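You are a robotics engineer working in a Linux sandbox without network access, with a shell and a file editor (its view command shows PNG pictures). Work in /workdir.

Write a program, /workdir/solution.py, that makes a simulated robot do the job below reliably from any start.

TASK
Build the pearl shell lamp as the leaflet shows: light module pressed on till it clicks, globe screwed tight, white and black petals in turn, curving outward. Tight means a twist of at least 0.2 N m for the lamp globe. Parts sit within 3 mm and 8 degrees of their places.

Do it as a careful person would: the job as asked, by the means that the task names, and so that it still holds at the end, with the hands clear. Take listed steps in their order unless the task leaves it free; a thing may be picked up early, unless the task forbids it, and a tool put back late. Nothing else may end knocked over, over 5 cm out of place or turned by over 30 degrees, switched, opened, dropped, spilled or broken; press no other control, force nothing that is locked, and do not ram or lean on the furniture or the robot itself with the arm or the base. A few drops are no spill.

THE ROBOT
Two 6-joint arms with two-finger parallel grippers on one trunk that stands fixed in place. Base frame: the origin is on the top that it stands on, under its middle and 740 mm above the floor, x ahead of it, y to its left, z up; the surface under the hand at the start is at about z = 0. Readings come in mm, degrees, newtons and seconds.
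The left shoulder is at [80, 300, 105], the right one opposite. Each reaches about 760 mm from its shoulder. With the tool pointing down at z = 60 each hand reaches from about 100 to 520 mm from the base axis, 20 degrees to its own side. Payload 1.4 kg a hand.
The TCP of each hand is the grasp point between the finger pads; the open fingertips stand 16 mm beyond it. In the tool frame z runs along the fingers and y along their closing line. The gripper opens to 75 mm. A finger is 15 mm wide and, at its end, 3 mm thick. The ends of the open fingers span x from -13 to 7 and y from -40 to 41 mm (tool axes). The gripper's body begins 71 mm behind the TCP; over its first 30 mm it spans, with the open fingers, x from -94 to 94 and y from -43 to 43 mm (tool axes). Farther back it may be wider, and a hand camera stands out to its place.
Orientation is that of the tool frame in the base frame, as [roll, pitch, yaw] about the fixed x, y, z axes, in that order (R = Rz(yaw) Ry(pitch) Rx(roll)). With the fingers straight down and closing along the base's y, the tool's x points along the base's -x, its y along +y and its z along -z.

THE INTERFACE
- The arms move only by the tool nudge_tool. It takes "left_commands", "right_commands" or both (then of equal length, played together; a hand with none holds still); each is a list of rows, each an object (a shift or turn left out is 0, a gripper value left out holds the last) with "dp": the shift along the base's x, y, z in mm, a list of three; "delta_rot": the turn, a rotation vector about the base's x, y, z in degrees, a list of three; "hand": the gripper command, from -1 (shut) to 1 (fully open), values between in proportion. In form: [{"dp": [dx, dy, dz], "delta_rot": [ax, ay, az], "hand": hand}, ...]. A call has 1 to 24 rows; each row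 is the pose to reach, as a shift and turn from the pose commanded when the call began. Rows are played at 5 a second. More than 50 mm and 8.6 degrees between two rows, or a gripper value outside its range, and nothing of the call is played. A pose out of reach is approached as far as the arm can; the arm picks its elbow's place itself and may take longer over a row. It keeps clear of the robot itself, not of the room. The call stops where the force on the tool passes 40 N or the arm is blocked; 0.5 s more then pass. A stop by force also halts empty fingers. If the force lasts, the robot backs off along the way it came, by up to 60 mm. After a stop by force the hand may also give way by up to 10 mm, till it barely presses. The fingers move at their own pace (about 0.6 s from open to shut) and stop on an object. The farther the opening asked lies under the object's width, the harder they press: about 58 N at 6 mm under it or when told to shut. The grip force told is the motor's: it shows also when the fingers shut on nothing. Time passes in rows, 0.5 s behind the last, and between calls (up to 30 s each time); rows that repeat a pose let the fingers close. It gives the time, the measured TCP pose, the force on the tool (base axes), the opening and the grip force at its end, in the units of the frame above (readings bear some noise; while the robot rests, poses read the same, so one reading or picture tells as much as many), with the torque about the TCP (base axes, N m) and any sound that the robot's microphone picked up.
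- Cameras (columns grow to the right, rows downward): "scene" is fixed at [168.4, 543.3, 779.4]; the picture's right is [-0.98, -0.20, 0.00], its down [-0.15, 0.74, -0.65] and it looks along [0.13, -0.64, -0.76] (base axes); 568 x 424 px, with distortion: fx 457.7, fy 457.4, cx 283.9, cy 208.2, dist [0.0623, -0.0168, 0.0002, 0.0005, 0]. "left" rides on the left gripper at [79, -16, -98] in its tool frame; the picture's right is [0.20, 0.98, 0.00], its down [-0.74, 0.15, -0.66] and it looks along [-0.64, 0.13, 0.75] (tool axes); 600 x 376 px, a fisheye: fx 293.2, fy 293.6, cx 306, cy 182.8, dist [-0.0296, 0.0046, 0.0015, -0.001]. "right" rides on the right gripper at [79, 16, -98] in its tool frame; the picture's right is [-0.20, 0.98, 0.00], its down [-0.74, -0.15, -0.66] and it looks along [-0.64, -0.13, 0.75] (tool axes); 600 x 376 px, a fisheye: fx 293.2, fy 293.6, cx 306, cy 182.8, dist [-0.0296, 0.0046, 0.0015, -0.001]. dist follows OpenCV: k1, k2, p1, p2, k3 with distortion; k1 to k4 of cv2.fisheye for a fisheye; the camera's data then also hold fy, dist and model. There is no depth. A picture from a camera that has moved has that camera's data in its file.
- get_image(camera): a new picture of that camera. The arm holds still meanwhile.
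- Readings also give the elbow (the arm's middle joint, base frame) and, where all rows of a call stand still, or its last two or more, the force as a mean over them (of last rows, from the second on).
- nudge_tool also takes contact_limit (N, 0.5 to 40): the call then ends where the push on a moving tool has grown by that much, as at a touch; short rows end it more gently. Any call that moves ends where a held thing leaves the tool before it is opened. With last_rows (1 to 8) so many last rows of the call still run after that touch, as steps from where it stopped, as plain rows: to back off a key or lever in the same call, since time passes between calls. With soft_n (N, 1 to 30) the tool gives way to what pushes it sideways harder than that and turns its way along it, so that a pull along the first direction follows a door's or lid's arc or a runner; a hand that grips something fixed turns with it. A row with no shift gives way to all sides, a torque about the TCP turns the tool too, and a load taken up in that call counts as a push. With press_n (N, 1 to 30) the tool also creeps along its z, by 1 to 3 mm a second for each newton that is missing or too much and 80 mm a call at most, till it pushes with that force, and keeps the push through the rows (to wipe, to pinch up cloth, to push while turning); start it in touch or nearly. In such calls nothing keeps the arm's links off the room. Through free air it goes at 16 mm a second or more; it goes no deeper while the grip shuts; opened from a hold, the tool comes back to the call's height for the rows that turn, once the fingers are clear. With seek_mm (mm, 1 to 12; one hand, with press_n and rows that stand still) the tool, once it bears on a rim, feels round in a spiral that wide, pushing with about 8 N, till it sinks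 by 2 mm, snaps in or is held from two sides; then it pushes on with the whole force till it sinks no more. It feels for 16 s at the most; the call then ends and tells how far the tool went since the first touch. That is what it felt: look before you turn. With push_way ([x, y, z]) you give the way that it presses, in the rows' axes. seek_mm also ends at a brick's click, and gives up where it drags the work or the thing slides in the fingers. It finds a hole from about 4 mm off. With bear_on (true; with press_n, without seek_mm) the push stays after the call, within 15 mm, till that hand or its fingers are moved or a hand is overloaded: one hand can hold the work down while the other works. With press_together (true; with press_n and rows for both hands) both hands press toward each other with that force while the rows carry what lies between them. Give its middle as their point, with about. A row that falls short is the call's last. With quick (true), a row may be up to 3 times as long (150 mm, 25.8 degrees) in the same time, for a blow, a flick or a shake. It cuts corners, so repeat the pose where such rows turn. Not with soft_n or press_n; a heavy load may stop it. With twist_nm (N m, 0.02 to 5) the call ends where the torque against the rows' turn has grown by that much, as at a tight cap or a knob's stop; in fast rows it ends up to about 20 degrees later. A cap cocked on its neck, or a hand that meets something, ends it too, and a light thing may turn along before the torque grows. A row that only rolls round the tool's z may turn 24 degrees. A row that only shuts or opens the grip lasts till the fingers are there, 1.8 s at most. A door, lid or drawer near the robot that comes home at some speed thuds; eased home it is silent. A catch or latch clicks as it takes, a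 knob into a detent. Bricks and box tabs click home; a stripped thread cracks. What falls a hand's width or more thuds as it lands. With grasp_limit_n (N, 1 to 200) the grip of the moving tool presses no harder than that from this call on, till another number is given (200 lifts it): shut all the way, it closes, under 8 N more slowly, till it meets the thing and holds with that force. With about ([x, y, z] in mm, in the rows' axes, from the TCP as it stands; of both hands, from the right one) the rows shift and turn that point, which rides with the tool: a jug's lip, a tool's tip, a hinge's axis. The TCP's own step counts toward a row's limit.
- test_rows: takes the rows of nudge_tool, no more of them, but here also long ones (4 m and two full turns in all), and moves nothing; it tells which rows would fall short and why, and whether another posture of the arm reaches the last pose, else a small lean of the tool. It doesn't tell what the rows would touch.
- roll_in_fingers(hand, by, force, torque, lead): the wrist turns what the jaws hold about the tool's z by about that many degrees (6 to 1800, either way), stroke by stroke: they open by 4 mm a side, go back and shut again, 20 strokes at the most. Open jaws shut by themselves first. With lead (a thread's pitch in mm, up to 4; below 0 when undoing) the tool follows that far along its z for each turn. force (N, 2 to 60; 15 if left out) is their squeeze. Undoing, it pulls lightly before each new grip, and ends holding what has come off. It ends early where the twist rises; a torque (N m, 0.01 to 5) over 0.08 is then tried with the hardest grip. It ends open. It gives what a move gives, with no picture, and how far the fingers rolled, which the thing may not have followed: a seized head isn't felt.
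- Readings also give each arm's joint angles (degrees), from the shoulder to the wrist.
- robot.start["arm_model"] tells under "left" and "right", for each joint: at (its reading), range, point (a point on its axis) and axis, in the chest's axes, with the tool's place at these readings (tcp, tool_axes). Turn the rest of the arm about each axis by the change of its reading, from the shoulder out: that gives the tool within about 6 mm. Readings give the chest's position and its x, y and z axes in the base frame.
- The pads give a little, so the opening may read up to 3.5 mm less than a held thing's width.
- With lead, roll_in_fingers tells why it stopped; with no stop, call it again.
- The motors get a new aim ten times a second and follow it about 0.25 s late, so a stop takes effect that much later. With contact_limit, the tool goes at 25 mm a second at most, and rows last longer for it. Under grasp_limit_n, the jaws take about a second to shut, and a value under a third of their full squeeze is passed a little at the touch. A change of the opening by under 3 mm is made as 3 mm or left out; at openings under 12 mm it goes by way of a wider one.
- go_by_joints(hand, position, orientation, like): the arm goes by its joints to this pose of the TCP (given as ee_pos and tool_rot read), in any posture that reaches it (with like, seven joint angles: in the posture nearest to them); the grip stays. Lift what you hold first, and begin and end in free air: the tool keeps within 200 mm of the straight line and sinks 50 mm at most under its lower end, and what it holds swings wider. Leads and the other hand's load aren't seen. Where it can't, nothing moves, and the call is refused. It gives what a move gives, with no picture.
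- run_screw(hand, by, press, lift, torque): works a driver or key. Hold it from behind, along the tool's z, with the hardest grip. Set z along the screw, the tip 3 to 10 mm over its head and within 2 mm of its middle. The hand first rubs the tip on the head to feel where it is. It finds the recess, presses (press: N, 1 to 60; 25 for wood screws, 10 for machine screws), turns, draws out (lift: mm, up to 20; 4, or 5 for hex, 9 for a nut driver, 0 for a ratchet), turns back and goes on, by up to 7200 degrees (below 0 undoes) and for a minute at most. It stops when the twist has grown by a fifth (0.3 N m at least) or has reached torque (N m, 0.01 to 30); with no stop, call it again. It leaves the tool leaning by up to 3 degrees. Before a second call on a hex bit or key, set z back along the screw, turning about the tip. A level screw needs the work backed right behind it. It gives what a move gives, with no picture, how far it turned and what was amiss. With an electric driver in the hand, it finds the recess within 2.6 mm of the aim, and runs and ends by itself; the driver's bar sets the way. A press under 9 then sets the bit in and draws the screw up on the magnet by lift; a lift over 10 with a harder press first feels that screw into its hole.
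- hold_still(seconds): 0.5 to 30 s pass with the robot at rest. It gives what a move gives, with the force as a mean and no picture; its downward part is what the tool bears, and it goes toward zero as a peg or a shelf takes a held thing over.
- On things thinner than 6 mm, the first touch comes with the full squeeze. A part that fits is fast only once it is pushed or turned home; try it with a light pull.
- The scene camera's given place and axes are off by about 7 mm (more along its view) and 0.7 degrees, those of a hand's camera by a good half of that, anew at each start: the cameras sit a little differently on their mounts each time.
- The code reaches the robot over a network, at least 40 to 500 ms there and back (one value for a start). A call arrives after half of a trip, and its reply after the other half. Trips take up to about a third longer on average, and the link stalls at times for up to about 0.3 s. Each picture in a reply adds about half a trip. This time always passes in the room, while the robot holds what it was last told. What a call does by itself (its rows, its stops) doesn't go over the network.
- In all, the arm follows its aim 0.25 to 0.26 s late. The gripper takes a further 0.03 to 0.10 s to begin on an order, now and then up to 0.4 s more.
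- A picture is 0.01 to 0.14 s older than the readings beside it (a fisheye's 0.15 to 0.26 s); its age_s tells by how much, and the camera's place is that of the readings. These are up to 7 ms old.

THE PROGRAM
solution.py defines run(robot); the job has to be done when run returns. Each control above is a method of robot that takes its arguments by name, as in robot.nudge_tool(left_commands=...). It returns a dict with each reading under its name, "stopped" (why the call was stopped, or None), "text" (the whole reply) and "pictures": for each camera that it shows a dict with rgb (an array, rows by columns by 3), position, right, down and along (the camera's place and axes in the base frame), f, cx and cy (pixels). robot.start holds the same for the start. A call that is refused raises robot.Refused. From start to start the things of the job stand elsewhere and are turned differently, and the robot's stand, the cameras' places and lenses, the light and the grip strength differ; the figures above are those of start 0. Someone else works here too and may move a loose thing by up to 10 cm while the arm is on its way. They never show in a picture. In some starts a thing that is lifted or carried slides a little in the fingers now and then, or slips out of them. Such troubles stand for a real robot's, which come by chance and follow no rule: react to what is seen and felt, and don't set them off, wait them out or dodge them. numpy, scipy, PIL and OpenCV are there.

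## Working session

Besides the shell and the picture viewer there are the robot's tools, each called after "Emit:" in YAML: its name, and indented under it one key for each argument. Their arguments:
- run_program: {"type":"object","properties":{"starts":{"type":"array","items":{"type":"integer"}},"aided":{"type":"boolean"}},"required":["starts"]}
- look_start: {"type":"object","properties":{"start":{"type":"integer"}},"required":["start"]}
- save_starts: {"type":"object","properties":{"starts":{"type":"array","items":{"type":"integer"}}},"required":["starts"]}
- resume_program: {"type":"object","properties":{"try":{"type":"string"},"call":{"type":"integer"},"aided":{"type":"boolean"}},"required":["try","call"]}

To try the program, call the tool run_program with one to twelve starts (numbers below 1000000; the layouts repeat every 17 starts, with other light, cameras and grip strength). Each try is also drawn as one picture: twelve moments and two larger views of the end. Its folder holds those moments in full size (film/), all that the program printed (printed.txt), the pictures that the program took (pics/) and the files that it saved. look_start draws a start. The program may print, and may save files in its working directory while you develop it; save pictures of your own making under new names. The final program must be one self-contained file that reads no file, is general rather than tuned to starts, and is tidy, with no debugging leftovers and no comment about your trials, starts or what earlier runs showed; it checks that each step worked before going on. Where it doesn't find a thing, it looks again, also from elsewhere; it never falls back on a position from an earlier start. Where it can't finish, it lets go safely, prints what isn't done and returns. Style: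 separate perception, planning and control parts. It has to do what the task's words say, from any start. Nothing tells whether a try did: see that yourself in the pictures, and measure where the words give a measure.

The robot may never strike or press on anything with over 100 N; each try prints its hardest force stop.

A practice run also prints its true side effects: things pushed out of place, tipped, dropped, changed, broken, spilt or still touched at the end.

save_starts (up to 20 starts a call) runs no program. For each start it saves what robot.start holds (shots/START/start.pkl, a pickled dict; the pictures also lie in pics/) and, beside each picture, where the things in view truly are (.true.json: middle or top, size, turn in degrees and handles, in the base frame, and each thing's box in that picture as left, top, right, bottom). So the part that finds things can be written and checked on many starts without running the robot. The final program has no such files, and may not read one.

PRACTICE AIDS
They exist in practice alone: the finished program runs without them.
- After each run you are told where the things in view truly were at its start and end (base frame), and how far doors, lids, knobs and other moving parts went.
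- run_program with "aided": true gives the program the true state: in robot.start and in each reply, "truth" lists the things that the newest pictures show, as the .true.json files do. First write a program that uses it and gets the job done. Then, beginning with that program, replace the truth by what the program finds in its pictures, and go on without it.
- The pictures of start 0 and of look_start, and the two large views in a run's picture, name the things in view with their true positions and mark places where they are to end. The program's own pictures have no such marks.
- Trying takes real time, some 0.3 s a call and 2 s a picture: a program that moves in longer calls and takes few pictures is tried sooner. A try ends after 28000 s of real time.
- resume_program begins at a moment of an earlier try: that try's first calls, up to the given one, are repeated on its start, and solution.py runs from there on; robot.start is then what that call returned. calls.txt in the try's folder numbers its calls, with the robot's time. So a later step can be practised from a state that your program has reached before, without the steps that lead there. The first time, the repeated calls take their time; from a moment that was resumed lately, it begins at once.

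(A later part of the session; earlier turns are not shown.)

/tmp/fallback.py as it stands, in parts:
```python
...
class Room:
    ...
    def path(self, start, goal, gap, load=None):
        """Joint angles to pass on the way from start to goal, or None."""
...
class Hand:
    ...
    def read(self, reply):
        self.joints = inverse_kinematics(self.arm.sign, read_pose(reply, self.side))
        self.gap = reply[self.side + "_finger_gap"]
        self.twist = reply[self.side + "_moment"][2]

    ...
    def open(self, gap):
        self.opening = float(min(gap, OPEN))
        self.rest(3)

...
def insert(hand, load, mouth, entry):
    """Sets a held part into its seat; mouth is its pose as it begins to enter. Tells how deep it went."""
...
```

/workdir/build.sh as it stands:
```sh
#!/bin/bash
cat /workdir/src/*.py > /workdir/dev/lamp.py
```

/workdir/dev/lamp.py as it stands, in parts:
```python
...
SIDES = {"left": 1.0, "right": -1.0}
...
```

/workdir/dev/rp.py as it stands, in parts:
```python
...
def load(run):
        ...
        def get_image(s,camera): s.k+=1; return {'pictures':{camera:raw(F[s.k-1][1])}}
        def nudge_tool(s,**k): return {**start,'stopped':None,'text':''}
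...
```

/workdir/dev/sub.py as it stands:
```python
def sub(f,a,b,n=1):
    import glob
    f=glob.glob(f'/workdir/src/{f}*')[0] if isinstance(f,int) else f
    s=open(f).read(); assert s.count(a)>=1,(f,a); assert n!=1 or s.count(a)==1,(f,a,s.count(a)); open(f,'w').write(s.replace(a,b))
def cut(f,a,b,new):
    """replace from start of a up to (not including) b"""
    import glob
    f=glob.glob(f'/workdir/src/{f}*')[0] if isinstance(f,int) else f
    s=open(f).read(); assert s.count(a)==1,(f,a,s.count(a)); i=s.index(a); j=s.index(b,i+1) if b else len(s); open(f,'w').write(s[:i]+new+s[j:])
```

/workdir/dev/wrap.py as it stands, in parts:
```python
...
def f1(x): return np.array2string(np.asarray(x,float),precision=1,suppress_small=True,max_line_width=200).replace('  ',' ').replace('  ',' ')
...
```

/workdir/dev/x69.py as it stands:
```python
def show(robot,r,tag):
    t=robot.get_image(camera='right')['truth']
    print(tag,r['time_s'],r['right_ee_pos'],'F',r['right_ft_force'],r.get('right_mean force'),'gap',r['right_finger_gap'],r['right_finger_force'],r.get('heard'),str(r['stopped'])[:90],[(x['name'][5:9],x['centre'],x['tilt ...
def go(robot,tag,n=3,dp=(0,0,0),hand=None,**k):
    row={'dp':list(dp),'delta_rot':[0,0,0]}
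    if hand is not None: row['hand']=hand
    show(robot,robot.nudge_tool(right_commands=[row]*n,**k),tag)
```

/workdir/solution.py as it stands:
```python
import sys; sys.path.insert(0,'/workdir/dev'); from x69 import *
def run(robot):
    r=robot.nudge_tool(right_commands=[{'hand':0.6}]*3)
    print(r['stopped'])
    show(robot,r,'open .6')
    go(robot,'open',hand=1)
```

```bash
cd /workdir; cat dev/ins.py; cat dev/wrap.py; ls runs | grep -E "^06[234]" | tr '\n' ' '; grep -n "SEATS\|GLOBE_LOOSE\|GLOBE_TIGHT\|^HOVER\|GLOBE_HOLD" src/*.py | head -20
```

```text
import glob,re,sys
rows=[]
for f in sorted(sum((glob.glob(f'/workdir/runs/{p}*/out.txt') for p in sys.argv[1:]),[])):
    kind=None; out={}
    for l in open(f):
        m=re.search(r'PICK (\w+)',l)
        if m: kind=m.group(1)
        m=re.search(r' FIT (.)\w+ cost (\S+) \[.* (\d+)\.?\d* *\] down (\d+)',l)
        if m: k={40:'bat',62:'mod',58:'glo'}.get(int(m.group(3)),m.group(3)); cur=f'dn{m.group(4)}'; q=''
        m=re.search(r'load own (\w)\w+ \d+ seen \S+ q (\S+)',l)
        if m: q=m.group(1)+m.group(2)[1:]
        m=re.search(r'insert (\S+)',l)
        if m: out.setdefault(k,[]).append(f'{cur} {q} {float(m.group(1)):.0f}/{l.count("[")-2}')
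    if out: print(f[14:26],'L%d'%(int(f[23:26])%17),' | '.join(k+': '+', '.join(v[:4]) for k,v in out.items()))
"""dev harness: traces the job, stores checkpoints and views; solution.py = 'from wrap import *'"""
import sys,pickle,time,contextlib,traceback,os,re,glob,copy,json
sys.path.insert(0,'/workdir/dev')
import lamp
from lamp import *
NAME={'lamp base':'base','lamp battery':'battery','light module':'module','lamp globe':'globe','white shell petal':'white petal','black shell petal':'black petal'}
class Log:
    def __init__(s,robot,n=0): s.r=robot; s.start=robot.start; s.Refused=robot.Refused; s.n=n; s.log=[]; s.t=0; s.last=robot.start; s.pic=0; s.truth=robot.start.get('truth',[])
    def __getattr__(s,name):
        f=getattr(s.r,name)
        def g(**k):
            r=f(**k); s.n+=1; s.t=r.get('time_s',s.t); s.truth=r.get('truth') or s.truth
            lite={a:b for a,b in r.items() if a not in('pictures',)}
            if name=='get_image':
                s.pic+=1; p=r['pictures'][k['camera']]; lite['pic']={a:b for a,b in p.items() if a!='rgb'}; os.makedirs('v',exist_ok=True); cv2.imwrite(f'v/{s.n}.png',p['rgb'][...,::-1]); s.lastpic=s.n
            else: s.last=r
            if r.get('heard'): print(f'   [{s.n}] heard',r['heard'])
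            s.log.append((s.n,name,k,lite)); return r
        return g
R=None; EV=[]
def f1(x): return np.array2string(np.asarray(x,float),precision=1,suppress_small=True,max_line_width=200).replace('  ',' ').replace('  ',' ')
def near(kind,p):
    T=[t for t in R.truth if NAME.get(t['name'])==kind]
    if not T: return None
    t=min(T,key=lambda t:norm(np.array(t['centre'])-p)); return t
def cen(kind,pose): return apply(pose,[0,13.5,49] if is_petal(kind) else [0,0,{'base':31,'battery':20,'module':12,'globe':39}[kind]])
def tr(kind,pose):
    c=cen(kind,pose); t=near(kind,c)
    return '' if t is None else f"truth {t['centre']} tilt {t['tilt']} err {f1(c-t['centre'])} dtilt {angle_between(pose[:3,2],UP)-t['tilt']:.1f}"
def hook(owner,name,after=None,before=None):
    f=getattr(owner,name)
    def g(*a,**k):
        c=before(*a,**k) if before else None
        r=f(*a,**k)
        if after: after(r,c,*a,**k)
        return r
    setattr(owner,name,g)
def say(*a): print(f'[{R.n} {R.t:.0f}s]',*a,flush=True)
def strip(job):
    j=copy.copy(job); j.__dict__.pop("stages",None); j.hands={h:copy.copy(x) for h,x in job.hands.items()}
    for x in j.hands.values(): x.robot=None
    return j
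Camera.__getstate__=lambda s:{**s.__dict__,'grid':None,'field':None}
def _set(s,d): s.__dict__.update(d); s.grid=s.rays(np.stack(np.meshgrid(np.arange(600),np.arange(376)),-1)).astype(np.float32); s.field=((s.grid[...,2]>.56)&(np.arange(376)<290)[:,None]).astype(np.uint8)*255
Camera.__setstate__=_set
LAST=[]
def install():
    def ck(job,action):
        os.makedirs('ck',exist_ok=True); pickle.dump(strip(job),open(f'ck/{R.n}.pkl','wb'))
        if R.n>LIMIT[0] or STOP[0](job): raise SystemExit
    hook(Job,'advance',before=ck)
    def exc(j,f):
        if not isinstance(sys.exc_info()[1],Trouble): print('BUG',traceback.format_exc()[-900:])
    hook(Job,'recover',before=exc)
    hook(Job,'survey',after=lambda r,c,j:say('survey: base',f1(j.world.base.pose[:2,3]),'missing',j.world.missing()))
    hook(Job,'search',before=lambda j,k:say('search',k,f1(j.last_seen)),after=lambda r,c,j,k:say('  found',f1(j.world.things[-1].middle),'ev %.2f'%j.world.things[-1].evidence,tr(k,j.world.things[-1].pose)))
    hook(Job,'turn_base',before=lambda j,a:say('base turn',a,'yaw %.1f'%heading(j.world.base.pose[:,0])),after=lambda r,c,j,a:say('  yaw now %.1f'%heading(j.world.base.pose[:,0])))
    hook(Job,'pick',before=lambda j,t,s:say('PICK',t.kind,s.side,f'cost {s.cost:.1f} w {s.grasp.width} open {s.grasp.opening} gc {s.grasp.cost:.1f} at',f1(t.middle),'down',f1(angle_between(s.tool[:3,2],-UP))))
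    hook(Job,'drag_aside',before=lambda j,t,s,T:say('DRAG',t.kind,s,f1(t.middle),'up' if t.pose[2,1]>0 else 'down','by',f1(T[1][:2,3]-T[0][:2,3]),'down',f1(angle_between(T[0][:3,2],-UP)),tr(t.kind,t.pose)),after=lambda r,c,j,t,s,T:say('  now',f1(t.middle),tr(t.kind,t.pose)))
    hook(lamp,'drag',after=lambda r,c,*a:say('  tip went',f1(r)))
    hook(Job,'hand_over',before=lambda j,h,s:say('PASS',f'cost {s.cost:.1f}',f1(s.pose[:3,3])))
    hook(Job,'lay',before=lambda j,s:say('LAY',s.side,f'cost {s.cost:.1f}',f1(s.pose[:3,3])))
    hook(Job,'fit',before=lambda j,s:say('FIT',s.side,f'cost {s.cost:.1f}',f1(s.pose[:3,3]),'down',f1(angle_between(s.tool[:3,2],-UP))))
    hook(Job,'press_module',before=lambda j:say('PRESS'),after=lambda r,c,j:say('  clicked',j.clicked))
    hook(Job,'screw_globe',before=lambda j:say('SCREW'),after=lambda r,c,j:say('  tight',j.tight))
    hook(Job,'take',before=lambda j,h,k,g,p:say('  take','ASTRAY'*any(l and l.astray for l in j.world.loads.values()),tr(k,p)),after=lambda r,c,j,h,k,g,p:say('  gap',h.gap,'slip',f1(unscrew(r.pose@g.tool))))
    hook(World,'sight_lamp',after=lambda r,c,w,v:say('  lamp',r is not None,'slots',LAST[-1].marks,'seen %.2f m %.2f'%(LAST[-1].seen,LAST[-1].match),tr('base',r) if r is not None else ''))
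    hook(World,'sight_fitted',after=lambda r,c,w,v,t:say('  fitted',t.kind,r is not None and f1(unscrew(r)),'seen %.2f m %.2f'%(LAST[-1].seen,LAST[-1].match),tr(t.kind,t.pose)))
    hook(lamp,'vantage',after=lambda r,c,room,tool,*a:say('  vantage',f1(difference(r,tool)[:3])) if norm(difference(r,tool))>1 else 0)
    def sg(r,c,view,shape,expected,doubt,others=(),wobble=None):
        LAST.append(r); del LAST[:-9]
    hook(lamp,'sight',after=sg)
    def rf0(l,view,camera,*a): LAST.clear(); return copy.copy(l)
    def rf(r,c,l,view,camera,others=(),wobble=(.3,.1)):
        b=max(LAST,key=lambda f:f.quality); EV.append(dict(k='load',n=R.lastpic,before=c,after=copy.copy(l),camera=camera,others=others,wobble=wobble,side=view.arm.side,gap=view.gap))
        say('  load','own' if not others else 'other',r,len(LAST),'seen %.2f q %.2f'%(b.seen,b.quality),'step',f1(unscrew(inv(c.pose)@l.pose)),'sd',f1(np.sqrt(np.diag(l.doubt))),tr(l.kind,view.pose@inv(camera)@l.pose))
    hook(Load,'refine',after=rf,before=rf0)
    def ws(r,c,w,view,thing,doubt,**k):
        if R.n>45: EV.append(dict(k='thing',n=getattr(view,'n',0),kind=thing.kind,before=inv(view.pose)@thing.pose,after=r.pose,doubt=doubt,side=view.arm.side,gap=view.gap,seen=r.seen,match=r.match,slots=r.marks))
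    hook(World,'sight',after=ws)
    hook(Hand,'picture',after=lambda r,c,h:setattr(r,'n',R.n))
    def ins0(hand,load,mouth,entry,*a):
        P=[]; g=hand.glide
        def gl(*a,**k): g(*a,**k); P.append((inv(mouth)@hand.tool@load.pose)[:3,3])
        hand.glide=gl; return P
    def ins(r,P,hand,*a): del hand.glide; say('  insert',f1(r),' '.join(f1(p) for p in P),R.last[hand.side+'_ft_force'])
    hook(lamp,'turn_stroke',after=lambda r,c,h,s,f,split=1:say('  stroke',len(s),'tilt %.0f'%angle_between(s[0][:3,2],-UP),f1(r),'twist',[x[3].get(h.side+'_moment') for x in R.log[-4:] if 'twist_nm' in x[2]],[x[3].get('stopped') for x in R.log[-4:] if 'twist_nm' in x[2]]))
    hook(lamp,'insert',after=ins,before=ins0)
    hook(Job,'fit_petal',before=lambda j,s:(say('FITP',s.side,f'cost {s.cost:.1f}',f1(s.pose[:3,3]),'az %.0f'%heading(s.pose[:,1]),'down',f1(angle_between(s.tool[:3,2],-UP))),G.update(step=s,toured=False,mouth=s.pose@shift(z=14),hand=j.hands[s.side])))
    hook(lamp,'watch_posts',after=lambda r,c,*a:G.update(posts=r))
    def fo(r,c,l,view,camera,others):
        b=max(LAST,key=lambda f:f.quality); h=G['hand']; M=inv(G['mouth'])@h.tool; d=(M@camera)[:3,3]
        EV.append(dict(k='load',n=view.n,before=c,after=copy.copy(l),camera=camera,others=others,side=view.arm.side,gap=view.gap,M=M,follow=True,tag=G.get('tag')))
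        eye='%.0f/%.0f/%.0f'%(wrapped(heading(d)-90),90-angle_between(d,UP),norm(d)); new=norm(d-G.get('d',0))>5; G['d']=d; i1=lambda x:','.join('%.0f'%v for v in x); d1=lambda x:','.join('%.1f'%v for v in x)
        say('' if r else 'MISS','m%.0f'%(100*b.match),'h%d'%len(LAST) if len(LAST)>1 else '','eye '+eye+' s%.2f'%b.seen if new else '',G.pop('cmd',''),'at',d1((M@l.pose)[:3,3]),'r',i1(unscrew(M@l.pose)[3:]),'st',d1(((M@l.pose)-(M@c.pose))[:3,3]),'Fz %.0f'%R.last[h.side+'_ft_force'][2],'err'+tr(l.kind,h.tool@l.pose).split('err')[-1] if new else '')
    hook(Load,'follow',after=fo,before=lambda l,*a:(LAST.clear(),copy.copy(l))[1])
    def gl0(h,tool,pace=15.,hold=3,push=None):
        w=G.get('watch')
        if w is not None and h is w.holder: G['cmd']='go '+','.join('%.1f'%v for v in (inv(w.mouth)@tool@w.held.pose)[:3,3])
    hook(Hand,'glide',before=gl0)
    hook(Watch,'touched',before=lambda w,h:w.mouth[2,3],after=lambda r,c,w,h:(G.update(mouth=w.mouth),say('  raise %.1f of %.1f'%(h+w.mouth[2,3]-c,h))))
    hook(lamp,'plant',before=lambda h,w,e:G.update(watch=w),after=lambda r,c,*a:(say('  planted',f1(r)),G.pop('watch')))
G={}
LIMIT=[10**9]; STOP=[lambda job:False]
def make(resume=None,limit=10**9,stop=None,prepare=None):
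    LIMIT[0]=limit
    if stop: STOP[0]=stop
    def run(robot):
        global R
        R=Log(robot); install(); job=None; t0=time.process_time()
        with open('out.txt','w') as f, contextlib.redirect_stdout(f):
            try:
                if resume:
                    job=pickle.load(open(f'/workdir/runs/{resume[0]}/ck/{resume[1]}.pkl','rb')); R.n=resume[1]
                    for h in job.hands.values(): h.robot=R; h.__dict__.pop('glide',None)
                else: job=Job(R)
                G['job']=job; job.world.__dict__.setdefault('misses',{h:[] for h in SIDES}); job.__dict__.setdefault('inspected',False)
                if prepare: prepare(job)
                job.run()
            except SystemExit: say('stopped by harness')
            except BaseException: traceback.print_exc(file=f)
            finally:
                say('END cpu %.0f'%(time.process_time()-t0)); pickle.dump(dict(log=R.log,ev=EV,arms=job.world.arms),open('log.pkl','wb'))
        L=open('out.txt').read().splitlines(); print(sum('Trying' in l for l in L),'troubles;',' | '.join(L[-2:])[-200:])
    return run
def petals_only(job,skip_white=False):
    job.survey(); W=job.world; b=W.base.pose
    for k,z in(('battery',40),('module',62),('globe',44)): W.things.append(Thing(k,b@shift(z=z),seat=shift(z=z)))
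    job.heard.append('snap'); job.tight=True; job.base_turns=6
    if skip_white:
        st=job.stages; job.stages=lambda:[s for s in st() if 'white' not in s[0]]
def drops(job,kinds,height=110,tilt=25):
    """provokes one drop for each of these kinds after the pick"""
    todo=list(kinds); f=Job.carry_on
    def g(j,side,load):
        if load.kind not in todo: return f(j,side,load)
        todo.remove(load.kind); h=j.hands[side]
        for t in (tilt,-tilt,0):
            goal=shift(z=height-h.tool[2,3])@h.tool@turn('y',t)
            if joint_margin(h.arm.joints_for(goal))>3: j.reach(side,goal); break
        h.open(OPEN); h.rest(8); h.picture(); t=near(load.kind,h.tool[:3,3]); say('DROP',load.kind,f1(h.tool[:3,3]),t and (t['centre'],t['tilt']))
        raise Trouble('dropped')
    Job.carry_on=g
def balks(job,counts):
    """the first inserts of these kinds count as failed"""
    f=lamp.insert
    def g(hand,load,*a):
        if counts.get(load.kind,0)>0: counts[load.kind]-=1; say('BALK'); return 0.
        return f(hand,load,*a)
    lamp.insert=g
def astray(job,angle=50):
    """the first pinched petal's pose is spoilt"""
    f=Job.fit_petal; todo=[1]
    def g(j,step):
        if not todo: return f(j,step)
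        todo.pop(); l=j.world.loads[step.side]; s=np.sign(-step.grasp.tool[0,2]*step.grasp.tool[1,1]+1e-6)
        l.pose=shift(z=8)@turn('y',angle*s)@shift(z=-8)@l.pose; l.troubles=3; say('SPOILT'); raise Trouble('spoilt')
    Job.fit_petal=g
062_start412 062_start413 062_start414 062_start415 062_start416 062_start417 062_start418 062_start419 062_start420 062_start421 062_start422 062_start423 063_start424 063_start425 063_start426 063_start427 063_start428 063_start430 063_start431 063_start432 063_start433 063_start434 063_start435 063_start437 064_start442 064_start444 064_start449 064_start451 064_start453 064_start466 064_start468 064_start483 src/35_routes.py:6:HOVER = 14.0  # how far above its seat's mouth a part is held for the last look
src/35_routes.py:18:SOCKET_HOLD, GLOBE_HOLD = 57.0, 93.0  # the heights at which the base and the globe are turned
src/35_routes.py:19:GLOBE_LOOSE, GLOBE_TIGHT = 53.0, 44.0  # the height of the globe's foot before and after it is screwed down
src/35_routes.py:22:SEATS = {  # the height of each round part's foot where it begins to enter and where it is let go, and its lean
src/35_routes.py:124:    mouth, rest, lean = SEATS[kind]
src/35_routes.py:417:    things = [world.base, Thing("globe", world.base.pose @ shift(z=GLOBE_TIGHT))] + world.all("rack")
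src/50_job.py:324:            seat, self.turned = shift(z=GLOBE_LOOSE), 0.0
src/50_job.py:413:        height, width = (GLOBE_HOLD, ROUND_PARTS["globe"][0]) if self.tight else (SOCKET_HOLD, SOCKET_WIDTH)
src/50_job.py:430:        hand, stroke = self.begin_stroke(GLOBE_HOLD, STROKE_MOST)
src/50_job.py:441:            globe.seat = shift(z=GLOBE_TIGHT)
src/50_job.py:459:            return {0: base @ shift(z=SEATS[kind][1])}
```

```bash
cd /workdir; grep -n "def entry_for" -B40 -A25 src/35_routes.py; sed -n 1,75p src/15_shapes.py
```

```text
79-        cost = worse + abs(lean) / 60 + low + (roll / 12) ** 2 + abs(askew) / 10 + tight + flip / 300
80-        grasps.append(Grasp(place @ turn("z", roll) @ turn("y", askew) @ square, width + room, width, cost,
81-                            place @ square))
82-    return grasps
83-
84-
85-@lru_cache(maxsize=None)
86-def pinch_grasps():
87-    """Grasps on both faces of a petal's blade, from its tip and swung to either side."""
88-    along = shift(0, 12.4, 72) @ turn("x", 180 - PINCH_SLOPE)
89-    return [Grasp(along @ turn("y", swing) @ turn("z", flip) @ PAD, 36, 3.8, (swing / 40) ** 2)
90-            for swing in range(-75, 76, 15) for flip in (0, 180)]
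91-
92-
93-def part_turns(kind):
94-    """The turns about its own axis that leave a part looking the same."""
95-    return turn("z", np.zeros(1) if is_petal(kind) else np.arange(0.0, 360, 15))
96-
97-
98-def slot_pose(base, slot):
99-    """The pose of a petal in a slot, its hollow side outward."""
100-    return base @ turn("z", 60.0 * slot - 90) @ shift(0, SLOT_RING, BASE_TOP - TAB_DEPTH)
101-
102-
103-@dataclass
104-class Entry:
105-    """How a part finds its seat: it leans, and lands short of the mouth on its lowest edge.
106-
107-    It then goes one way along x till it sinks in, is set upright and is lowered to its full depth.
108-    """
109-
110-    lean: np.ndarray
111-    landing: np.ndarray
112-    way: float
113-    depth: float
114-
115-    def pose(self, mouth, place, share=1.0):
116-        return mouth @ shift(*place) @ screw(np.r_[0, 0, 0, share * self.lean])
117-
118-
119:def entry_for(kind, grasp):
120-    """The way leads away from the wrist. A peg leans into it, a cap leans back."""
121-    way = -1.0 if apply(grasp.tool, inv(WRIST_TO_TOOL)[:3, 3])[0] > 0 else 1.0
122-    if is_petal(kind):
123-        return Entry(np.array([20, 15 * way, 0]), np.array([-3.7 * way, 0.8, 0]), way, TAB_DEPTH)
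124-    mouth, rest, lean = SEATS[kind]
125-    return Entry(np.array([0, lean * way, 0]), np.array([-2.5 * way, 0, 0]), way, mouth - rest)
126-
127-
128-def best_steps(action, side, grasps, poses, costs):
129-    """For each grasp, the step with its cheapest pose; costs has a row for each pose."""
130-    return [Step(action, side, grasp, poses[column.argmin()], column.min() + grasp.cost)
131-            for grasp, column in zip(grasps, costs.reshape(len(poses), -1).T) if column.min() < np.inf]
132-
133-
134-def tools_for(poses, grasps):
135-    return (poses[:, None] @ np.array([grasp.tool for grasp in grasps])).reshape(-1, 4, 4)
136-
137-
138-def pick_steps(room, kind, pose, grasps=None, action="pick"):
139-    """The ways in which one hand can take a part that lies at this pose, or lay it there.
140-
141-    Misses at this place count against the hand, and so does a camera too low to tell the part's distance well.
142-    """
143-    if grasps is None:
144-        grasps = edge_grasps() if is_petal(kind) else round_grasps(kind)
def thinned(points, cell):
    return points[np.unique(np.round(points / cell), axis=0, return_index=True)[1]]


class Shape:
    """A closed surface lofted through rings of points, with a material for each band."""

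    def __init__(self, rings, materials, spacing=3.0):
        rings = np.asarray(rings, float)
        caps = [np.broadcast_to(ring.mean(0), ring.shape)[None] for ring in (rings[0], rings[-1])]
        grid = np.concatenate([caps[0], rings, caps[1]])
        a, b = grid[:-1], np.roll(grid[:-1], -1, 1)
        d, c = grid[1:], np.roll(grid[1:], -1, 1)
        bands, around = a.shape[:2]
        self.points = rings.reshape(-1, 3)
        self.middle = (self.points.min(0) + self.points.max(0)) / 2
        self.radius = norm(self.points - self.middle, axis=1).max()
        self.quads = np.stack([a, b, c, d], 2).reshape(-1, 4, 3)
        self.centres = self.quads.mean(1)
        self.normals = unit(np.cross(c - a, d - b)).reshape(-1, 3)
        self.materials = np.repeat(materials, around)
        face = np.arange(bands * around).reshape(bands, around)
        edges = [(a[1:-1], d[1:-1], face[1:-1], np.roll(face, 1, 1)[1:-1]), (a[1:], b[1:], face[1:], face[:-1])]
        start, end, one, other = (np.concatenate([e[k].reshape((-1,) + e[k].shape[2:]) for e in edges])
                                  for k in range(4))
        counts = np.maximum(np.round(norm(end - start, axis=1) / spacing), 1).astype(int)
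        edge = np.repeat(np.arange(len(counts)), counts)
        along = np.concatenate([(np.arange(n) + 0.5) / n for n in counts])[:, None]
        self.edge_points = start[edge] + along * (end - start)[edge]
        self.edge_steps = (end - start)[edge] / counts[edge, None]
        self.edge_faces = np.stack([one[edge], other[edge]], 1)

    @cached_property
    def skin(self):
        """Points all over the surface, about 3 mm apart."""
        points = []
        for a, b, c, d in self.quads:
            u, v = (np.linspace(0, 1, int(max(norm(p - q), norm(r - s)) / 2.5) + 2)
                    for p, q, r, s in ((a, b, c, d), (a, d, b, c)))
            u, v = (grid.reshape(-1, 1) for grid in np.meshgrid(u, v))
            points.append((a * (1 - u) + b * u) * (1 - v) + (d * (1 - u) + c * u) * v)
        return thinned(np.concatenate(points), 3.0)

    def facing(self, eye):
        return np.sum(self.normals * (eye - self.centres), 1) > 0

    def hides(self, eye, points):
        """Which points lie behind this shape when seen from the eye (all in its own frame)."""
        front = self.facing(eye)
        corners = self.quads[front] - eye
        rays = points - eye
        within = np.ones((len(points), len(corners)), bool)
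        for k in range(4):
            within &= rays @ np.cross(corners[:, k], corners[:, (k + 1) % 4]).T <= 0
        depth = np.sum(self.normals[front] * (self.centres[front] - eye), 1)
        return (within & ((rays - 1.5 * unit(rays)) @ self.normals[front].T < depth)).any(1)

    def outline(self, eye):
        """The visible points on the silhouette and on the borders between materials.

        Gives the points, the steps along the edge, the way out of the material, and the material.
        """
        faces = self.edge_faces
        front = self.facing(eye)[faces]
        border = front.all(1) & (self.materials[faces[:, 0]] != self.materials[faces[:, 1]])
        chosen = (front[:, 0] != front[:, 1]) | border
        faces, front, border = faces[chosen], front[chosen], border[chosen]
        first = np.where(border, self.materials[faces[:, 0]] < self.materials[faces[:, 1]], front[:, 0])
        inner, outer = np.where(first, faces.T, faces.T[::-1])
        points, steps = self.edge_points[chosen], self.edge_steps[chosen]
        away = np.where(border[:, None], self.centres[outer] - self.centres[inner],
                        self.normals[inner] + self.normals[outer])
        outward = unit(np.cross(steps, points - eye))
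        outward *= np.sign(np.sum(outward * away, 1))[:, None]
        seen = ~self.hides(eye, points + 0.3 * outward) & (self.materials[inner] != TABLE)
```

```bash
cd /workdir; sed -n 1,60p src/35_routes.py; cat > dev/gr.py <<'E'
import pickle,glob,sys,numpy as np
from wrap import *
for f in sorted(sum((glob.glob(f'/workdir/runs/{p}*/log.pkl') for p in sys.argv[1:]),[])):
    L=pickle.load(open(f,'rb'))['log']
    txt=open(f.replace('log.pkl','out.txt')).read()
    for m in re.finditer(r'\[(\d+) \d+s\]   insert (\S+)',txt):
        n=int(m.group(1)); e=[x for x in L if n<=x[0]<=n+5]
        side=[s for s in SIDES if s+'_commands' in e[0][2]][0]
        if abs(e[0][3][side+'_finger_gap']-56.5)>4: continue
        if len(e)<4 or e[2][1]!='nudge_tool': continue
        def tru(k):
            return {t['name'][5:9]:t for t in k}
        pre=[x for x in L if x[0]<n and x[1]=='get_image' and any(t['name']=='lamp base' for t in x[3]['truth'])][-1]; post=[x for x in L if x[0]>n and x[1]=='get_image'][0]
        a,b=tru(pre[3]['truth']),tru(post[3]['truth'])
        print(f[14:26],'d',m.group(2)[:4],'F',f1(e[0][3].get(side+'_mean force')),f1(e[1][3].get(side+'_mean force')),f1(e[2][3].get(side+'_mean force')),'mv',f1(np.array(e[2][3][side+'_ee_pos'])-e[1][3][side+'_ee_pos']),'base',f1(np.array(b['base']['centre'])-a['base']['centre'])[:-4] if 'base' in b else '', b['glob']['centre'][2] if 'glob' in b else '',e[2][3]['stopped'] or '',e[2][3].get('heard') or '')
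E
dev/py gr.py 062 063 064 | cut -c1-170
```

```text
# ---- grasps and routes ----

APPROACH, WAIT = 65.0, 29.0  # how far before a grasp the hand stops for a first and for a last look
HOVER = 14.0  # how far above its seat's mouth a part is held for the last look
STANDOFF = 22.0  # the same for a petal, at which the other hand looks
PAD = shift(1, 0, -8)  # from the middle of the pads to the tool
PINCH_SLOPE = 25.0
SIDE_LEAN = np.array([0.35, 0.87, 0])  # the share of its lean that a petal keeps while it hops along its slot
PETAL_ON_END = shift(0, 50, 4) @ turn("x", 50)  # how a petal is set down by a hand that pinches its blade
PETAL_HOLDS = [  # where a petal can be taken edge to edge, its width there, and how much that is disliked
    (shift(z=7), 15.0, 0), (shift(0, 8, 62) @ turn("x", -21), 41.5, 4)]
ROUND_PARTS = {  # the width, the opening to take it with, and the heights at which the pads may hold it
    "battery": (27.0, 46, (33.0, 9.0)), "module": (35.5, 54, (15.0, 7.0)), "globe": (56.5, OPEN, (47.0, 31.0))}
FINGERTIP = shift(0, 0, -16)
MODULE_TOP = 87.0
SOCKET_HOLD, GLOBE_HOLD = 57.0, 93.0  # the heights at which the base and the globe are turned
GLOBE_LOOSE, GLOBE_TIGHT = 53.0, 44.0  # the height of the globe's foot before and after it is screwed down
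STROKE_STEP, STROKE_MOST = 6.0, 144.0
LAY_COST, HARD_PICK = 12.0, 7.5
SEATS = {  # the height of each round part's foot where it begins to enter and where it is let go, and its lean
    "battery": (SOCKET_TOP, BASE_TOP, 12.0), "module": (80.0, SOCKET_TOP, -10.0), "globe": (86.0, 58.0, -6.0)}


@dataclass(eq=False)
class Grasp:
    """The tool's pose in a part's frame, the fingers' gap before and after, and how much it is disliked.

    Where the squeeze turns the part square with the pads, squared is the tool's pose after that.
    """

    tool: np.ndarray
    opening: float
    width: float
    cost: float = 0.0
    squared: np.ndarray = None


@dataclass(eq=False)
class Step:
    """One action with a part: pick, pass (to the other hand), lay (down) or fit (into the lamp).

    A part that is laid down is let go at its pose and comes to rest at its seat.
    """

    action: str
    side: str
    grasp: Grasp
    pose: np.ndarray
    cost: float
    seat: np.ndarray = None

    @property
    def tool(self):
        return self.pose @ self.grasp.tool


@lru_cache(maxsize=None)
def round_grasps(kind):
062_start412 d 25.1 F [-2. 2.6 11.2] [-2.9 4.4 -2.2] [-0.1 0.8 -0.3] mv [-0.2 0. 0.1] base [0. 0. 92.0  
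062_start413 d 27.4 F [ 2.7 -2.8 1.5] [-4.7 3.5 -2.9] [-4.5 3.4 -1.9] mv [-1.6 0.4 0.2] base [1. 0. 92.0  
062_start414 d 25.3 F [-1.5 2.2 8.4] [-4.9 2.8 -2.6] [-2. 1.5 -0.6] mv [ 1. -0.7 1.4] base [0. 0. 92.0  
062_start415 d 29.9 F [-0.3 0.1 9.3] [ 0.7 1.3 -0.4] [ 1. 2.3 -0.2] mv [-0.2 0. 0.1] base [0. 0. 92.0  
062_start416 d 23.9 F [-5.6 0.8 12.2] [-4.8 0.6 1.1] [-1.6 0.1 -0.6] mv [ 0. -0.1 0.3] base [1. 0. 92.0  
062_start417 d 25.5 F [-5.5 -6.7 4.7] [2.4 2.2 2.7] [2.5 1.6 1.2] mv [-0.5 0.4 0. ] base [0. 0. 92.0  
062_start418 d 26.5 F [-3.3 6.6 3.1] [ 2.2 -4.8 3.8] [-0.1 -0.2 -0.1] mv [ 0.1 -0.1 -0.1] base [0. 0. 92.0  
062_start419 d 29.7 F [-1.7 -5. -1.9] [-0.3 -1.6 -1.5] [ 0.4 0.5 -0.8] mv [ 0.5 -0.2 0.1] base [0. 0. 92.0  
062_start420 d 26.1 F [-2.4 2.6 8.9] [-4.5 4.1 -0.7] [-0.2 0.1 1.1] mv [-0.2 0.1 -0.1] base [0. 0. 92.0  
062_start421 d 30. F [-1.3 -1.5 5.2] [-3.7 -5.7 -2.8] [-4.2 -5.9 -2.6] mv [0.2 0.2 0.6] base [0. 0. 92.0  
062_start422 d 29.4 F [ 0.8 -0.6 4.5] [ 0. -0.1 -0.2] [ 0.6 -0.3 0.2] mv [-0.1 0.3 0.1] base [-1. 0. 92.0  
062_start423 d 29.3 F [-1. 0.7 0.9] [-4.7 5.5 -3.1] [ 0. -0.1 0.8] mv [-0.2 0.4 -0.4] base [0. 0. 92.0  
063_start424 d 27.6 F [0.9 2.7 8.3] [0.3 1.5 1.8] [-0.6 -1.2 -0.8] mv [0. 0.2 0. ] base [0. 0. 92.0  
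063_start425 d 18.5 F [-3.9 5.8 3.2] [-5.5 7.3 -4.9] [-5.4 7.2 -5.4] mv [-0.1 0. 0. ] base [0. 0. 256.0  
063_start425 d 26.1 F [ 1.4 1. 12.4] [0.5 1.1 2.4] [-3.1 -1.4 -1.4] mv [0.2 0.1 0. ] base [0. 0. 92.0  
063_start426 d 25.5 F [-3.2 -6.6 7.8] [1.6 0. 1.9] [-2.9 -2. -0.9] mv [0.5 0. 0.1] base [0. 0. 92.0  
063_start427 d 24.5 F [ 1. -0.1 15.9] [ 1. -1.9 6.3] [ 0.1 0.2 -0.2] mv [0.2 0. 0.5] base [0. 0. 92.0  
063_start428 d 25.1 F [ 2.9 -2.9 11.3] [-4.7 4.5 -3.1] [-2. 1.5 -0.8] mv [0. 0. 0.] base [0. 0. 101.0  
063_start430 d 20.5 F [ 0.3 -2. 15.6] [-0.2 -0.4 4. ] [ 1.5 -1.4 2.1] mv [-0.5 0.3 -0.5] base [0. 0. 92.0  
063_start431 d 20.2 F [-0.6 1.8 13.9] [-0.6 0.7 2.2] [ 1.4 -0.9 1.9] mv [-0.7 1.4 -1.5] base [0. 0. 92.0  
063_start432 d 29.6 F [1.3 0.9 1.6] [-1.1 -3.3 -2. ] [-0.1 -0.6 -0.4] mv [0.1 0. 0.1] base [0. 0. 92.0  
063_start433 d 28.8 F [-1.2 0.6 0.6] [-4.7 0.7 -2.6] [-1.6 0.4 -0.8] mv [-0.1 0. 0.1] base [0. 0. 92.0  
063_start434 d 25.6 F [-2. -6.2 9.1] [-6.3 -6.6 -1.1] [-2.1 -2.6 0.1] mv [-0.7 -0.9 -1.6] base [0. 0. 92.0  
063_start435 d 25.2 F [-4.5 8. 4.9] [-3.2 5.3 0.1] [ 1.1 -1.3 1.8] mv [ 0.1 -0.1 0.1] base [ 0. -1. 92.0  
063_start437 d 25.8 F [-4.2 5. 11.4] [ 2.4 -1.7 5.5] [-1.2 1.2 1.3] mv [ 0.2 0. -0.1] base [0. 0. 92.0  
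064_start442 d 24.9 F [ 2. 0.4 10.7] [-2.3 3. -0.3] [0.2 0. 0.7] mv [ 0. -0.1 -0.1] base [0. 0. 92.0  
064_start444 d 27.6 F [ 0.8 -3.1 1.5] [ 1.4 -5.8 1.3] [ 0.1 -0.2 -0.3] mv [ 0. 0. -0.3] base [0. 0. 92.0  
064_start449 d 29.1 F [-0.5 -1.2 0.6] [-0.7 -1.3 -2. ] [-0.9 -2.6 -2.7] mv [0.1 0.1 0.1] base [0. 0. 92.0  
064_start451 d 24.6 F [ 1.7 -0.6 12.1] [-3. 2.1 -0.1] [-4.5 2.5 -1.8] mv [ 0.4 -0.2 0.3] base [0. 0. 92.0  
064_start453 d 29.5 F [1.1 0.3 2. ] [-0.2 -1.4 -0.9] [ 0. -0.9 -0.5] mv [0.1 0.3 0.1] base [0. 0. 92.0  
064_start466 d 29.1 F [0.9 2.5 2.3] [0.3 0.4 0.3] [ 0.1 0.1 -0.1] mv [0. 0. 0.] base [0. 0. 92.0  
064_start468 d 25.2 F [-5.2 -8.4 7.4] [-0.8 -2.6 2.1] [-5.4 -5.8 -1.7] mv [-0.2 0.2 -0.1] base [0. 0. 92.0  
064_start483 d 29.2 F [1.4 2.3 1.5] [-1.1 -4.5 -2.7] [0.8 2.1 0.7] mv [-0.5 -0.9 0. ] base [0. 0. 92.0  
```

```bash
cd /workdir; cat >> dev/x69.py <<'E'
import numpy as np
def truth(robot):
    t={x['name'][5:9]:x for x in robot.get_image(camera='right')['truth']}
    return t
def rel(robot):
    t=truth(robot); b=np.array(t['base']['centre']); g=np.array(t['glob']['centre'])
    return g-[b[0],b[1],0],t['glob']['tilt'],b
def mv(robot,dp,n=3,hand=None,rot=(0,0,0),**k):
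    row={'dp':[float(x) for x in dp],'delta_rot':list(rot)}
    if hand is not None: row['hand']=hand
    r=robot.nudge_tool(right_commands=[row]*n,**k)
    if r['stopped'] or r.get('heard'): print('   STOP',r['stopped'] and r['stopped'][31:90],r.get('heard'))
    return r
def trial(robot,goal,its=4):
    for _ in range(its):
        p,tilt,b=rel(robot); d=np.array(goal)-p
        if abs(d).max()<0.9: break
        r=mv(robot,d*[1,1,0.9])
    r=mv(robot,[0,0,0]); p,tilt,b=rel(robot)
    o=mv(robot,[0,0,0],hand=1); p2,tilt2,b2=rel(robot)
    print('goal',goal,'at',p,tilt,'F',r.get('right_mean force'),'->',p2,tilt2,'base',b2-b,'hand',np.round(np.array(o['right_ee_pos'])-r['right_ee_pos'],1))
    mv(robot,[*(p2-p+b2-b-np.array(o['right_ee_pos'])+r['right_ee_pos'])[:2],p2[2]-p[2]-o['right_ee_pos'][2]+r['right_ee_pos'][2]])
    mv(robot,[0,0,0],n=7,hand=-1,grasp_limit_n=25)
    mv(robot,[0,0,5]); r=mv(robot,[0,0,5]); print('    lifted',*rel(robot),r.get('right_mean force'))
E
cat > solution.py <<'E'
import sys; sys.path.insert(0,'/workdir/dev'); from x69 import *
def run(robot):
    mv(robot,[0,0,5])
    trial(robot,[-2,-2,99])
    trial(robot,[-2,-2,94])
    trial(robot,[0,0,94])
    trial(robot,[2,2,94])
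E
```

```text
(no output)
```

Emit:
resume_program:
  try: "065_start504"
  call: 151
  aided: true

```text
start 504: the program ran to its end; ended at 322 s after 69 calls; force stops 0; side effects: lamp globe is still touched; picture: runs/072_start504/film.png
truly, at the start (base frame, mm): lamp base middle [190.0, 104.0, 31.0], turned 73.0 degrees; lamp battery middle [287.0, 531.0, 20.0], turned -104.0 degrees; white shell petal middle [247.0, 336.0, 10.0], turned 151.0 degrees; white shell petal middle [144.0, 367.0, 10.0], turned 174.0 degrees; white shell petal middle [386.0, 194.0, 10.0], turned 12.0 degrees; black shell petal middle [223.0, -112.0, 10.0], turned -176.0 degrees; black shell petal middle [428.0, -178.0, 10.0], turned -13.0 degrees; black shell petal middle [312.0, -147.0, 10.0], turned 43.0 degrees; light module middle [427.0, 304.0, 12.0], turned 167.0 degrees; lamp globe middle [491.0, 52.0, 29.0], turned -3.0 degrees; leaflet middle [610.0, 394.0, 133.0], turned -102.0 degrees; polished half shell middle [610.0, -300.0, 6.0], turned -20.0 degrees; polished half shell middle [670.0, -150.0, 6.0], turned -90.0 degrees
truly, at the end (base frame, mm): lamp base middle [190.0, 104.0, 31.0], turned 73.0 degrees; white shell petal middle [247.0, 336.0, 10.0], turned 151.0 degrees; white shell petal middle [144.0, 367.0, 10.0], turned 174.0 degrees; white shell petal middle [386.0, 194.0, 10.0], turned 12.0 degrees; black shell petal middle [223.0, -112.0, 10.0], turned -176.0 degrees; black shell petal middle [428.0, -178.0, 10.0], turned -13.0 degrees; black shell petal middle [312.0, -147.0, 10.0], turned 43.0 degrees; lamp globe middle [191.0, 105.0, 101.0], turned 163.0 degrees; leaflet middle [610.0, 394.0, 133.0], turned -102.0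 degrees
goal [-2, -2, 99] at [ -2.  -2. 101.] 2 F [-0.91, -3.91, -3.52] -> [ 0.  0. 92.] 0 base [0. 0. 0.] hand [-0.2  0.   0.1]
    lifted [  1.   1. 100.] 0 [190. 104.  31.] [-1.27, -3.05, -3.65]
goal [-2, -2, 94] at [-1. -2. 94.] 3 F [1.88, 1.41, -3.52] -> [ 0.  0. 92.] 0 base [0. 0. 0.] hand [-1.5 -1.7  1.1]
    lifted [ -1.   0. 100.] 0 [190. 104.  31.] [-1.37, -4.15, -3.84]
goal [0, 0, 94] at [ 0.  0. 92.] 0 F [-3.18, -8.47, -5.84] -> [ 0.  0. 92.] 0 base [0. 0. 0.] hand [0.2 1.9 1.8]
    lifted [ 0.  0. 99.] 0 [190. 104.  31.] [-0.47, -1.68, -3.92]
goal [2, 2, 94] at [ 1.  2. 93.] 3 F [-3.07, -8.2, -3.89] -> [ 0.  0. 92.] 0 base [0. 0. 0.] hand [-0.3 -0.3  0.2]
    lifted [  1.   1. 101.] 1 [190. 104.  31.] [-0.65, -1.7, -3.72]
```

```bash
cd /workdir
cat > solution.py <<'E'
import sys; sys.path.insert(0,'/workdir/dev'); from x69 import *
def run(robot):
    mv(robot,[0,0,3])
    trial(robot,[-2,-2,97],1)
    for tilt,goal in (((2.5,-2.5,0),[-2,-2,97]),((0,0,0),[-2,-2,96]),((-5,0,0),[-2,2,97]),((0,5,0),[2,2,98]),((5,0,0),[2,-2,97])):
        mv(robot,[0,0,0],rot=tilt)
        trial(robot,goal)
E
python3 dev/ins.py 062 063 064 | sed -e 's/dn[0-9]* [a-z]\.[0-9]* //g' | cut -c1-110
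```

```text
062_start412 L4 bat: dn15 T.96 23/9 | mod: dn15 T.60 18/10 | glo: dn14 T.82 25/20
062_start413 L5 39: dn30 T.98 22/12 | mod: dn14 F.40 17/10 | glo: dn15 T.81 27/8
062_start414 L6 39: dn31 T.98 2/16 | bat: dn30 T.00 22/11 | mod: dn14 T.00 17/9 | glo: dn30 T.93 25/15
062_start415 L7 bat: dn30 T.96 21/12 | mod: dn0 T.00 17/11 | glo: dn15 T.88 30/12
062_start416 L8 bat: dn14 T.83 23/11 | mod: dn0 T.00 16/12 | glo: dn15 T.80 24/15
062_start417 L9 bat: dn31 T.99 21/14 | mod: dn14 F.20 18/10 | glo: dn44 T.90 26/12
062_start418 L10 bat: dn0 T.92 22/7 | mod: dn0 T.00 17/14 | glo: dn44 T.94 26/11
062_start419 L11 bat: dn1 T.84 24/9 | mod: dn0 T.00 16/11 | glo: dn14 T.91 30/19
062_start420 L12 bat: dn13 T.82 21/8 | mod: dn14 T.60 17/13 | glo: dn30 T.93 26/11
062_start421 L13 bat: dn1 T.00 23/9 | mod: dn15 T.60 17/9 | glo: dn15 T.81 30/11
062_start422 L14 39: dn15 T.00 23/11 | mod: dn0 T.00 17/11 | glo: dn15 T.91 29/10
062_start423 L15 bat: dn16 T.93 22/8 | mod: dn0 T.00 17/10 | glo: dn16 T.86 29/12
063_start424 L16 bat: dn1 T.95 23/11 | mod: dn0 T.00 16/13 | glo: dn14 T.90 28/9
063_start425 L0 39: dn50 T.90 22/11 | mod: dn0 T.00 16/12, dn30 T.00 17/12 | glo: dn30 T.88 18/18, dn16 T.90 2
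063_start426 L1 bat: dn29 T.00 21/12 | mod: dn15 T.00 18/10 | glo: dn45 T.95 26/11
063_start427 L2 bat: dn0 T.98 23/10 | mod: dn0 T.00 18/11 | glo: dn15 T.79 24/9
063_start428 L3 39: dn31 T.00 22/11 | mod: dn31 T.00 16/10 | glo: dn15 T.84 25/16
063_start430 L5 bat: dn41 T.00 22/20 | mod: dn15 F.40 17/13 | glo: dn15 T.76 20/11
063_start431 L6 39: dn31 T.96 22/11 | mod: dn15 T.00 17/12 | glo: dn29 T.90 20/10
063_start432 L7 bat: dn30 T.00 22/12 | mod: dn0 T.00 17/14 | glo: dn15 T.88 30/13
063_start433 L8 bat: dn14 T.68 21/10 | mod: dn0 T.00 17/12 | glo: dn14 T.87 29/12
063_start434 L9 bat: dn31 T.00 21/14 | mod: dn14 F.26 17/10 | glo: dn44 T.86 26/10
063_start435 L10 bat: dn0 T.00 23/10 | mod: dn1 T.00 17/13 | glo: dn45 T.89 25/12
063_start437 L12 bat: dn12 T.81 21/11 | mod: dn15 T.00 17/9 | glo: dn31 T.93 26/13
064_start442 L0 bat: dn0 T.91 4/12, dn0 T.98 24/8 | mod: dn0 T.00 17/13 | glo: dn45 T.87 25/20
064_start444 L2 bat: dn0 T.88 23/10 | mod: dn0 T.00 16/11 | glo: dn15 T.79 28/14
064_start449 L7 bat: dn31 T.00 22/12 | mod: dn0 T.00 17/13 | glo: dn15 T.86 29/14
064_start451 L9 bat: dn30 T.00 22/12 | mod: dn14 F.10 17/11 | glo: dn16 T.84 25/13
064_start453 L11 bat: dn1 T.88 21/9 | mod: dn0 T.00 17/13 | glo: dn14 T.81 30/11
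064_start466 L7 bat: dn31 T.98 22/14 | mod: dn0 T.00 17/11 | glo: dn16 T.88 29/10
064_start468 L9 bat: dn31 T.00 21/11 | mod: dn14 F.20 17/11 | glo: dn45 T.92 25/11
064_start483 L7 bat: dn15 T.96 22/10 | mod: dn0 T.00 17/13 | glo: dn15 T.85 29/14
```

Emit:
resume_program:
  try: "065_start504"
  call: 151
  aided: true

```text
start 504: the program ran to its end; ended at 352 s after 100 calls; force stops 0; side effects: lamp globe is still touched; picture: runs/073_start504/film.png
truly, at the start (base frame, mm): lamp base middle [190.0, 104.0, 31.0], turned 73.0 degrees; lamp battery middle [287.0, 531.0, 20.0], turned -104.0 degrees; white shell petal middle [247.0, 336.0, 10.0], turned 151.0 degrees; white shell petal middle [144.0, 367.0, 10.0], turned 174.0 degrees; white shell petal middle [386.0, 194.0, 10.0], turned 12.0 degrees; black shell petal middle [223.0, -112.0, 10.0], turned -176.0 degrees; black shell petal middle [428.0, -178.0, 10.0], turned -13.0 degrees; black shell petal middle [312.0, -147.0, 10.0], turned 43.0 degrees; light module middle [427.0, 304.0, 12.0], turned 167.0 degrees; lamp globe middle [491.0, 52.0, 29.0], turned -3.0 degrees; leaflet middle [610.0, 394.0, 133.0], turned -102.0 degrees; polished half shell middle [610.0, -300.0, 6.0], turned -20.0 degrees; polished half shell middle [670.0, -150.0, 6.0], turned -90.0 degrees
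truly, at the end (base frame, mm): lamp base middle [190.0, 104.0, 31.0], turned 73.0 degrees; white shell petal middle [247.0, 336.0, 10.0], turned 151.0 degrees; white shell petal middle [144.0, 367.0, 10.0], turned 174.0 degrees; white shell petal middle [386.0, 194.0, 10.0], turned 12.0 degrees; black shell petal middle [223.0, -112.0, 10.0], turned -176.0 degrees; lamp globe middle [191.0, 105.0, 100.0], turned 153.0 degrees; leaflet middle [610.0, 394.0, 133.0], turned -102.0 degrees
goal [-2, -2, 97] at [-1. -3. 94.] 6 F [2.52, 7.28, 1.58] -> [ 0.  0. 92.] 0 base [0. 0. 0.] hand [-0.5  0.3  0.1]
    lifted [  0.   0. 100.] 0 [190. 104.  31.] [-1.66, -5.86, -3.79]
goal [-2, -2, 97] at [-2. -1. 97.] 3 F [1.97, 6.36, 1.5] -> [ 0.  0. 92.] 0 base [0. 0. 0.] hand [-0.3  0.  -0.5]
    lifted [ 1.  1. 99.] 0 [190. 104.  31.] [-1.76, -3.59, -3.96]
goal [-2, -2, 96] at [-2. -2. 96.] 1 F [3.09, 7.68, 0.59] -> [ 0.  0. 92.] 0 base [0. 0. 0.] hand [-1.3 -0.2 -0.2]
    lifted [  1.   1. 100.] 0 [190. 104.  31.] [-1.3, -3.96, -3.96]
goal [-2, 2, 97] at [-2.  2. 97.] 3 F [-1.66, -7.86, -3.38] -> [ 0.  0. 92.] 0 base [0. 0. 0.] hand [0.1 0.  0.2]
    lifted [  1.   3. 104.] 0 [190. 104.  31.] [-1.75, -6.23, -4.03]
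goal [2, 2, 98] at [ -2.   0. 101.] 0 F [-3.82, -2.57, 15.3] -> [ 0.  0. 92.] 0 base [0. 0. 0.] hand [-1.  -0.6  1.7]
    lifted [ 1. -1. 97.] 0 [190. 104.  31.] [-0.19, 0.27, -3.44]
goal [2, -2, 97] at [ 2. -2. 97.] 4 F [-1.26, -0.19, 2.16] -> [ 0.  0. 92.] 0 base [0. 0. 0.] hand [1.7 1.5 0.3]
    lifted [  1.   1. 100.] 0 [190. 104.  31.] [-0.88, -2.42, -3.66]
```

```bash
cd /workdir; python3 - <<'E'
import sys; sys.path.insert(0,'dev')
from sub import sub
sub(35,'"globe": (86.0, 58.0, -6.0)','"globe": (86.0, 62.0, -6.0)')
sub(50,'if depth < 0.7 * entry.depth or','if depth < 0.8 * entry.depth or')
E
./build.sh; diff versions/065.py dev/lamp.py
cat > solution.py <<'E'
import sys; sys.path.insert(0,'/workdir/dev'); from x69 import *
def run(robot):
    mv(robot,[0,0,10])
    for tilt,goal in (((0,0,0),[-2,-2,103]),((0,0,0),[2,2,104]),((-3,0,0),[-2,3,102]),((0,3,0),[3,0,105]),((4,0,0),[0,-3,103]),((0,-5,0),[-3,0,102]),((0,0,0),[2,-2,100])):
        mv(robot,[0,0,0],rot=tilt)
        trial(robot,goal,3)
E
sed -i "s/; print('    lifted',\*rel(robot),r.get('right_mean force'))//" dev/x69.py
```

```text
1372c1372
<     "battery": (SOCKET_TOP, BASE_TOP, 12.0), "module": (80.0, SOCKET_TOP, -10.0), "globe": (86.0, 58.0, -6.0)}
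---
>     "battery": (SOCKET_TOP, BASE_TOP, 12.0), "module": (80.0, SOCKET_TOP, -10.0), "globe": (86.0, 62.0, -6.0)}
2533c2533
<         if depth < 0.7 * entry.depth or load.kind == "globe" and not self.clicked:
---
>         if depth < 0.8 * entry.depth or load.kind == "globe" and not self.clicked:
```

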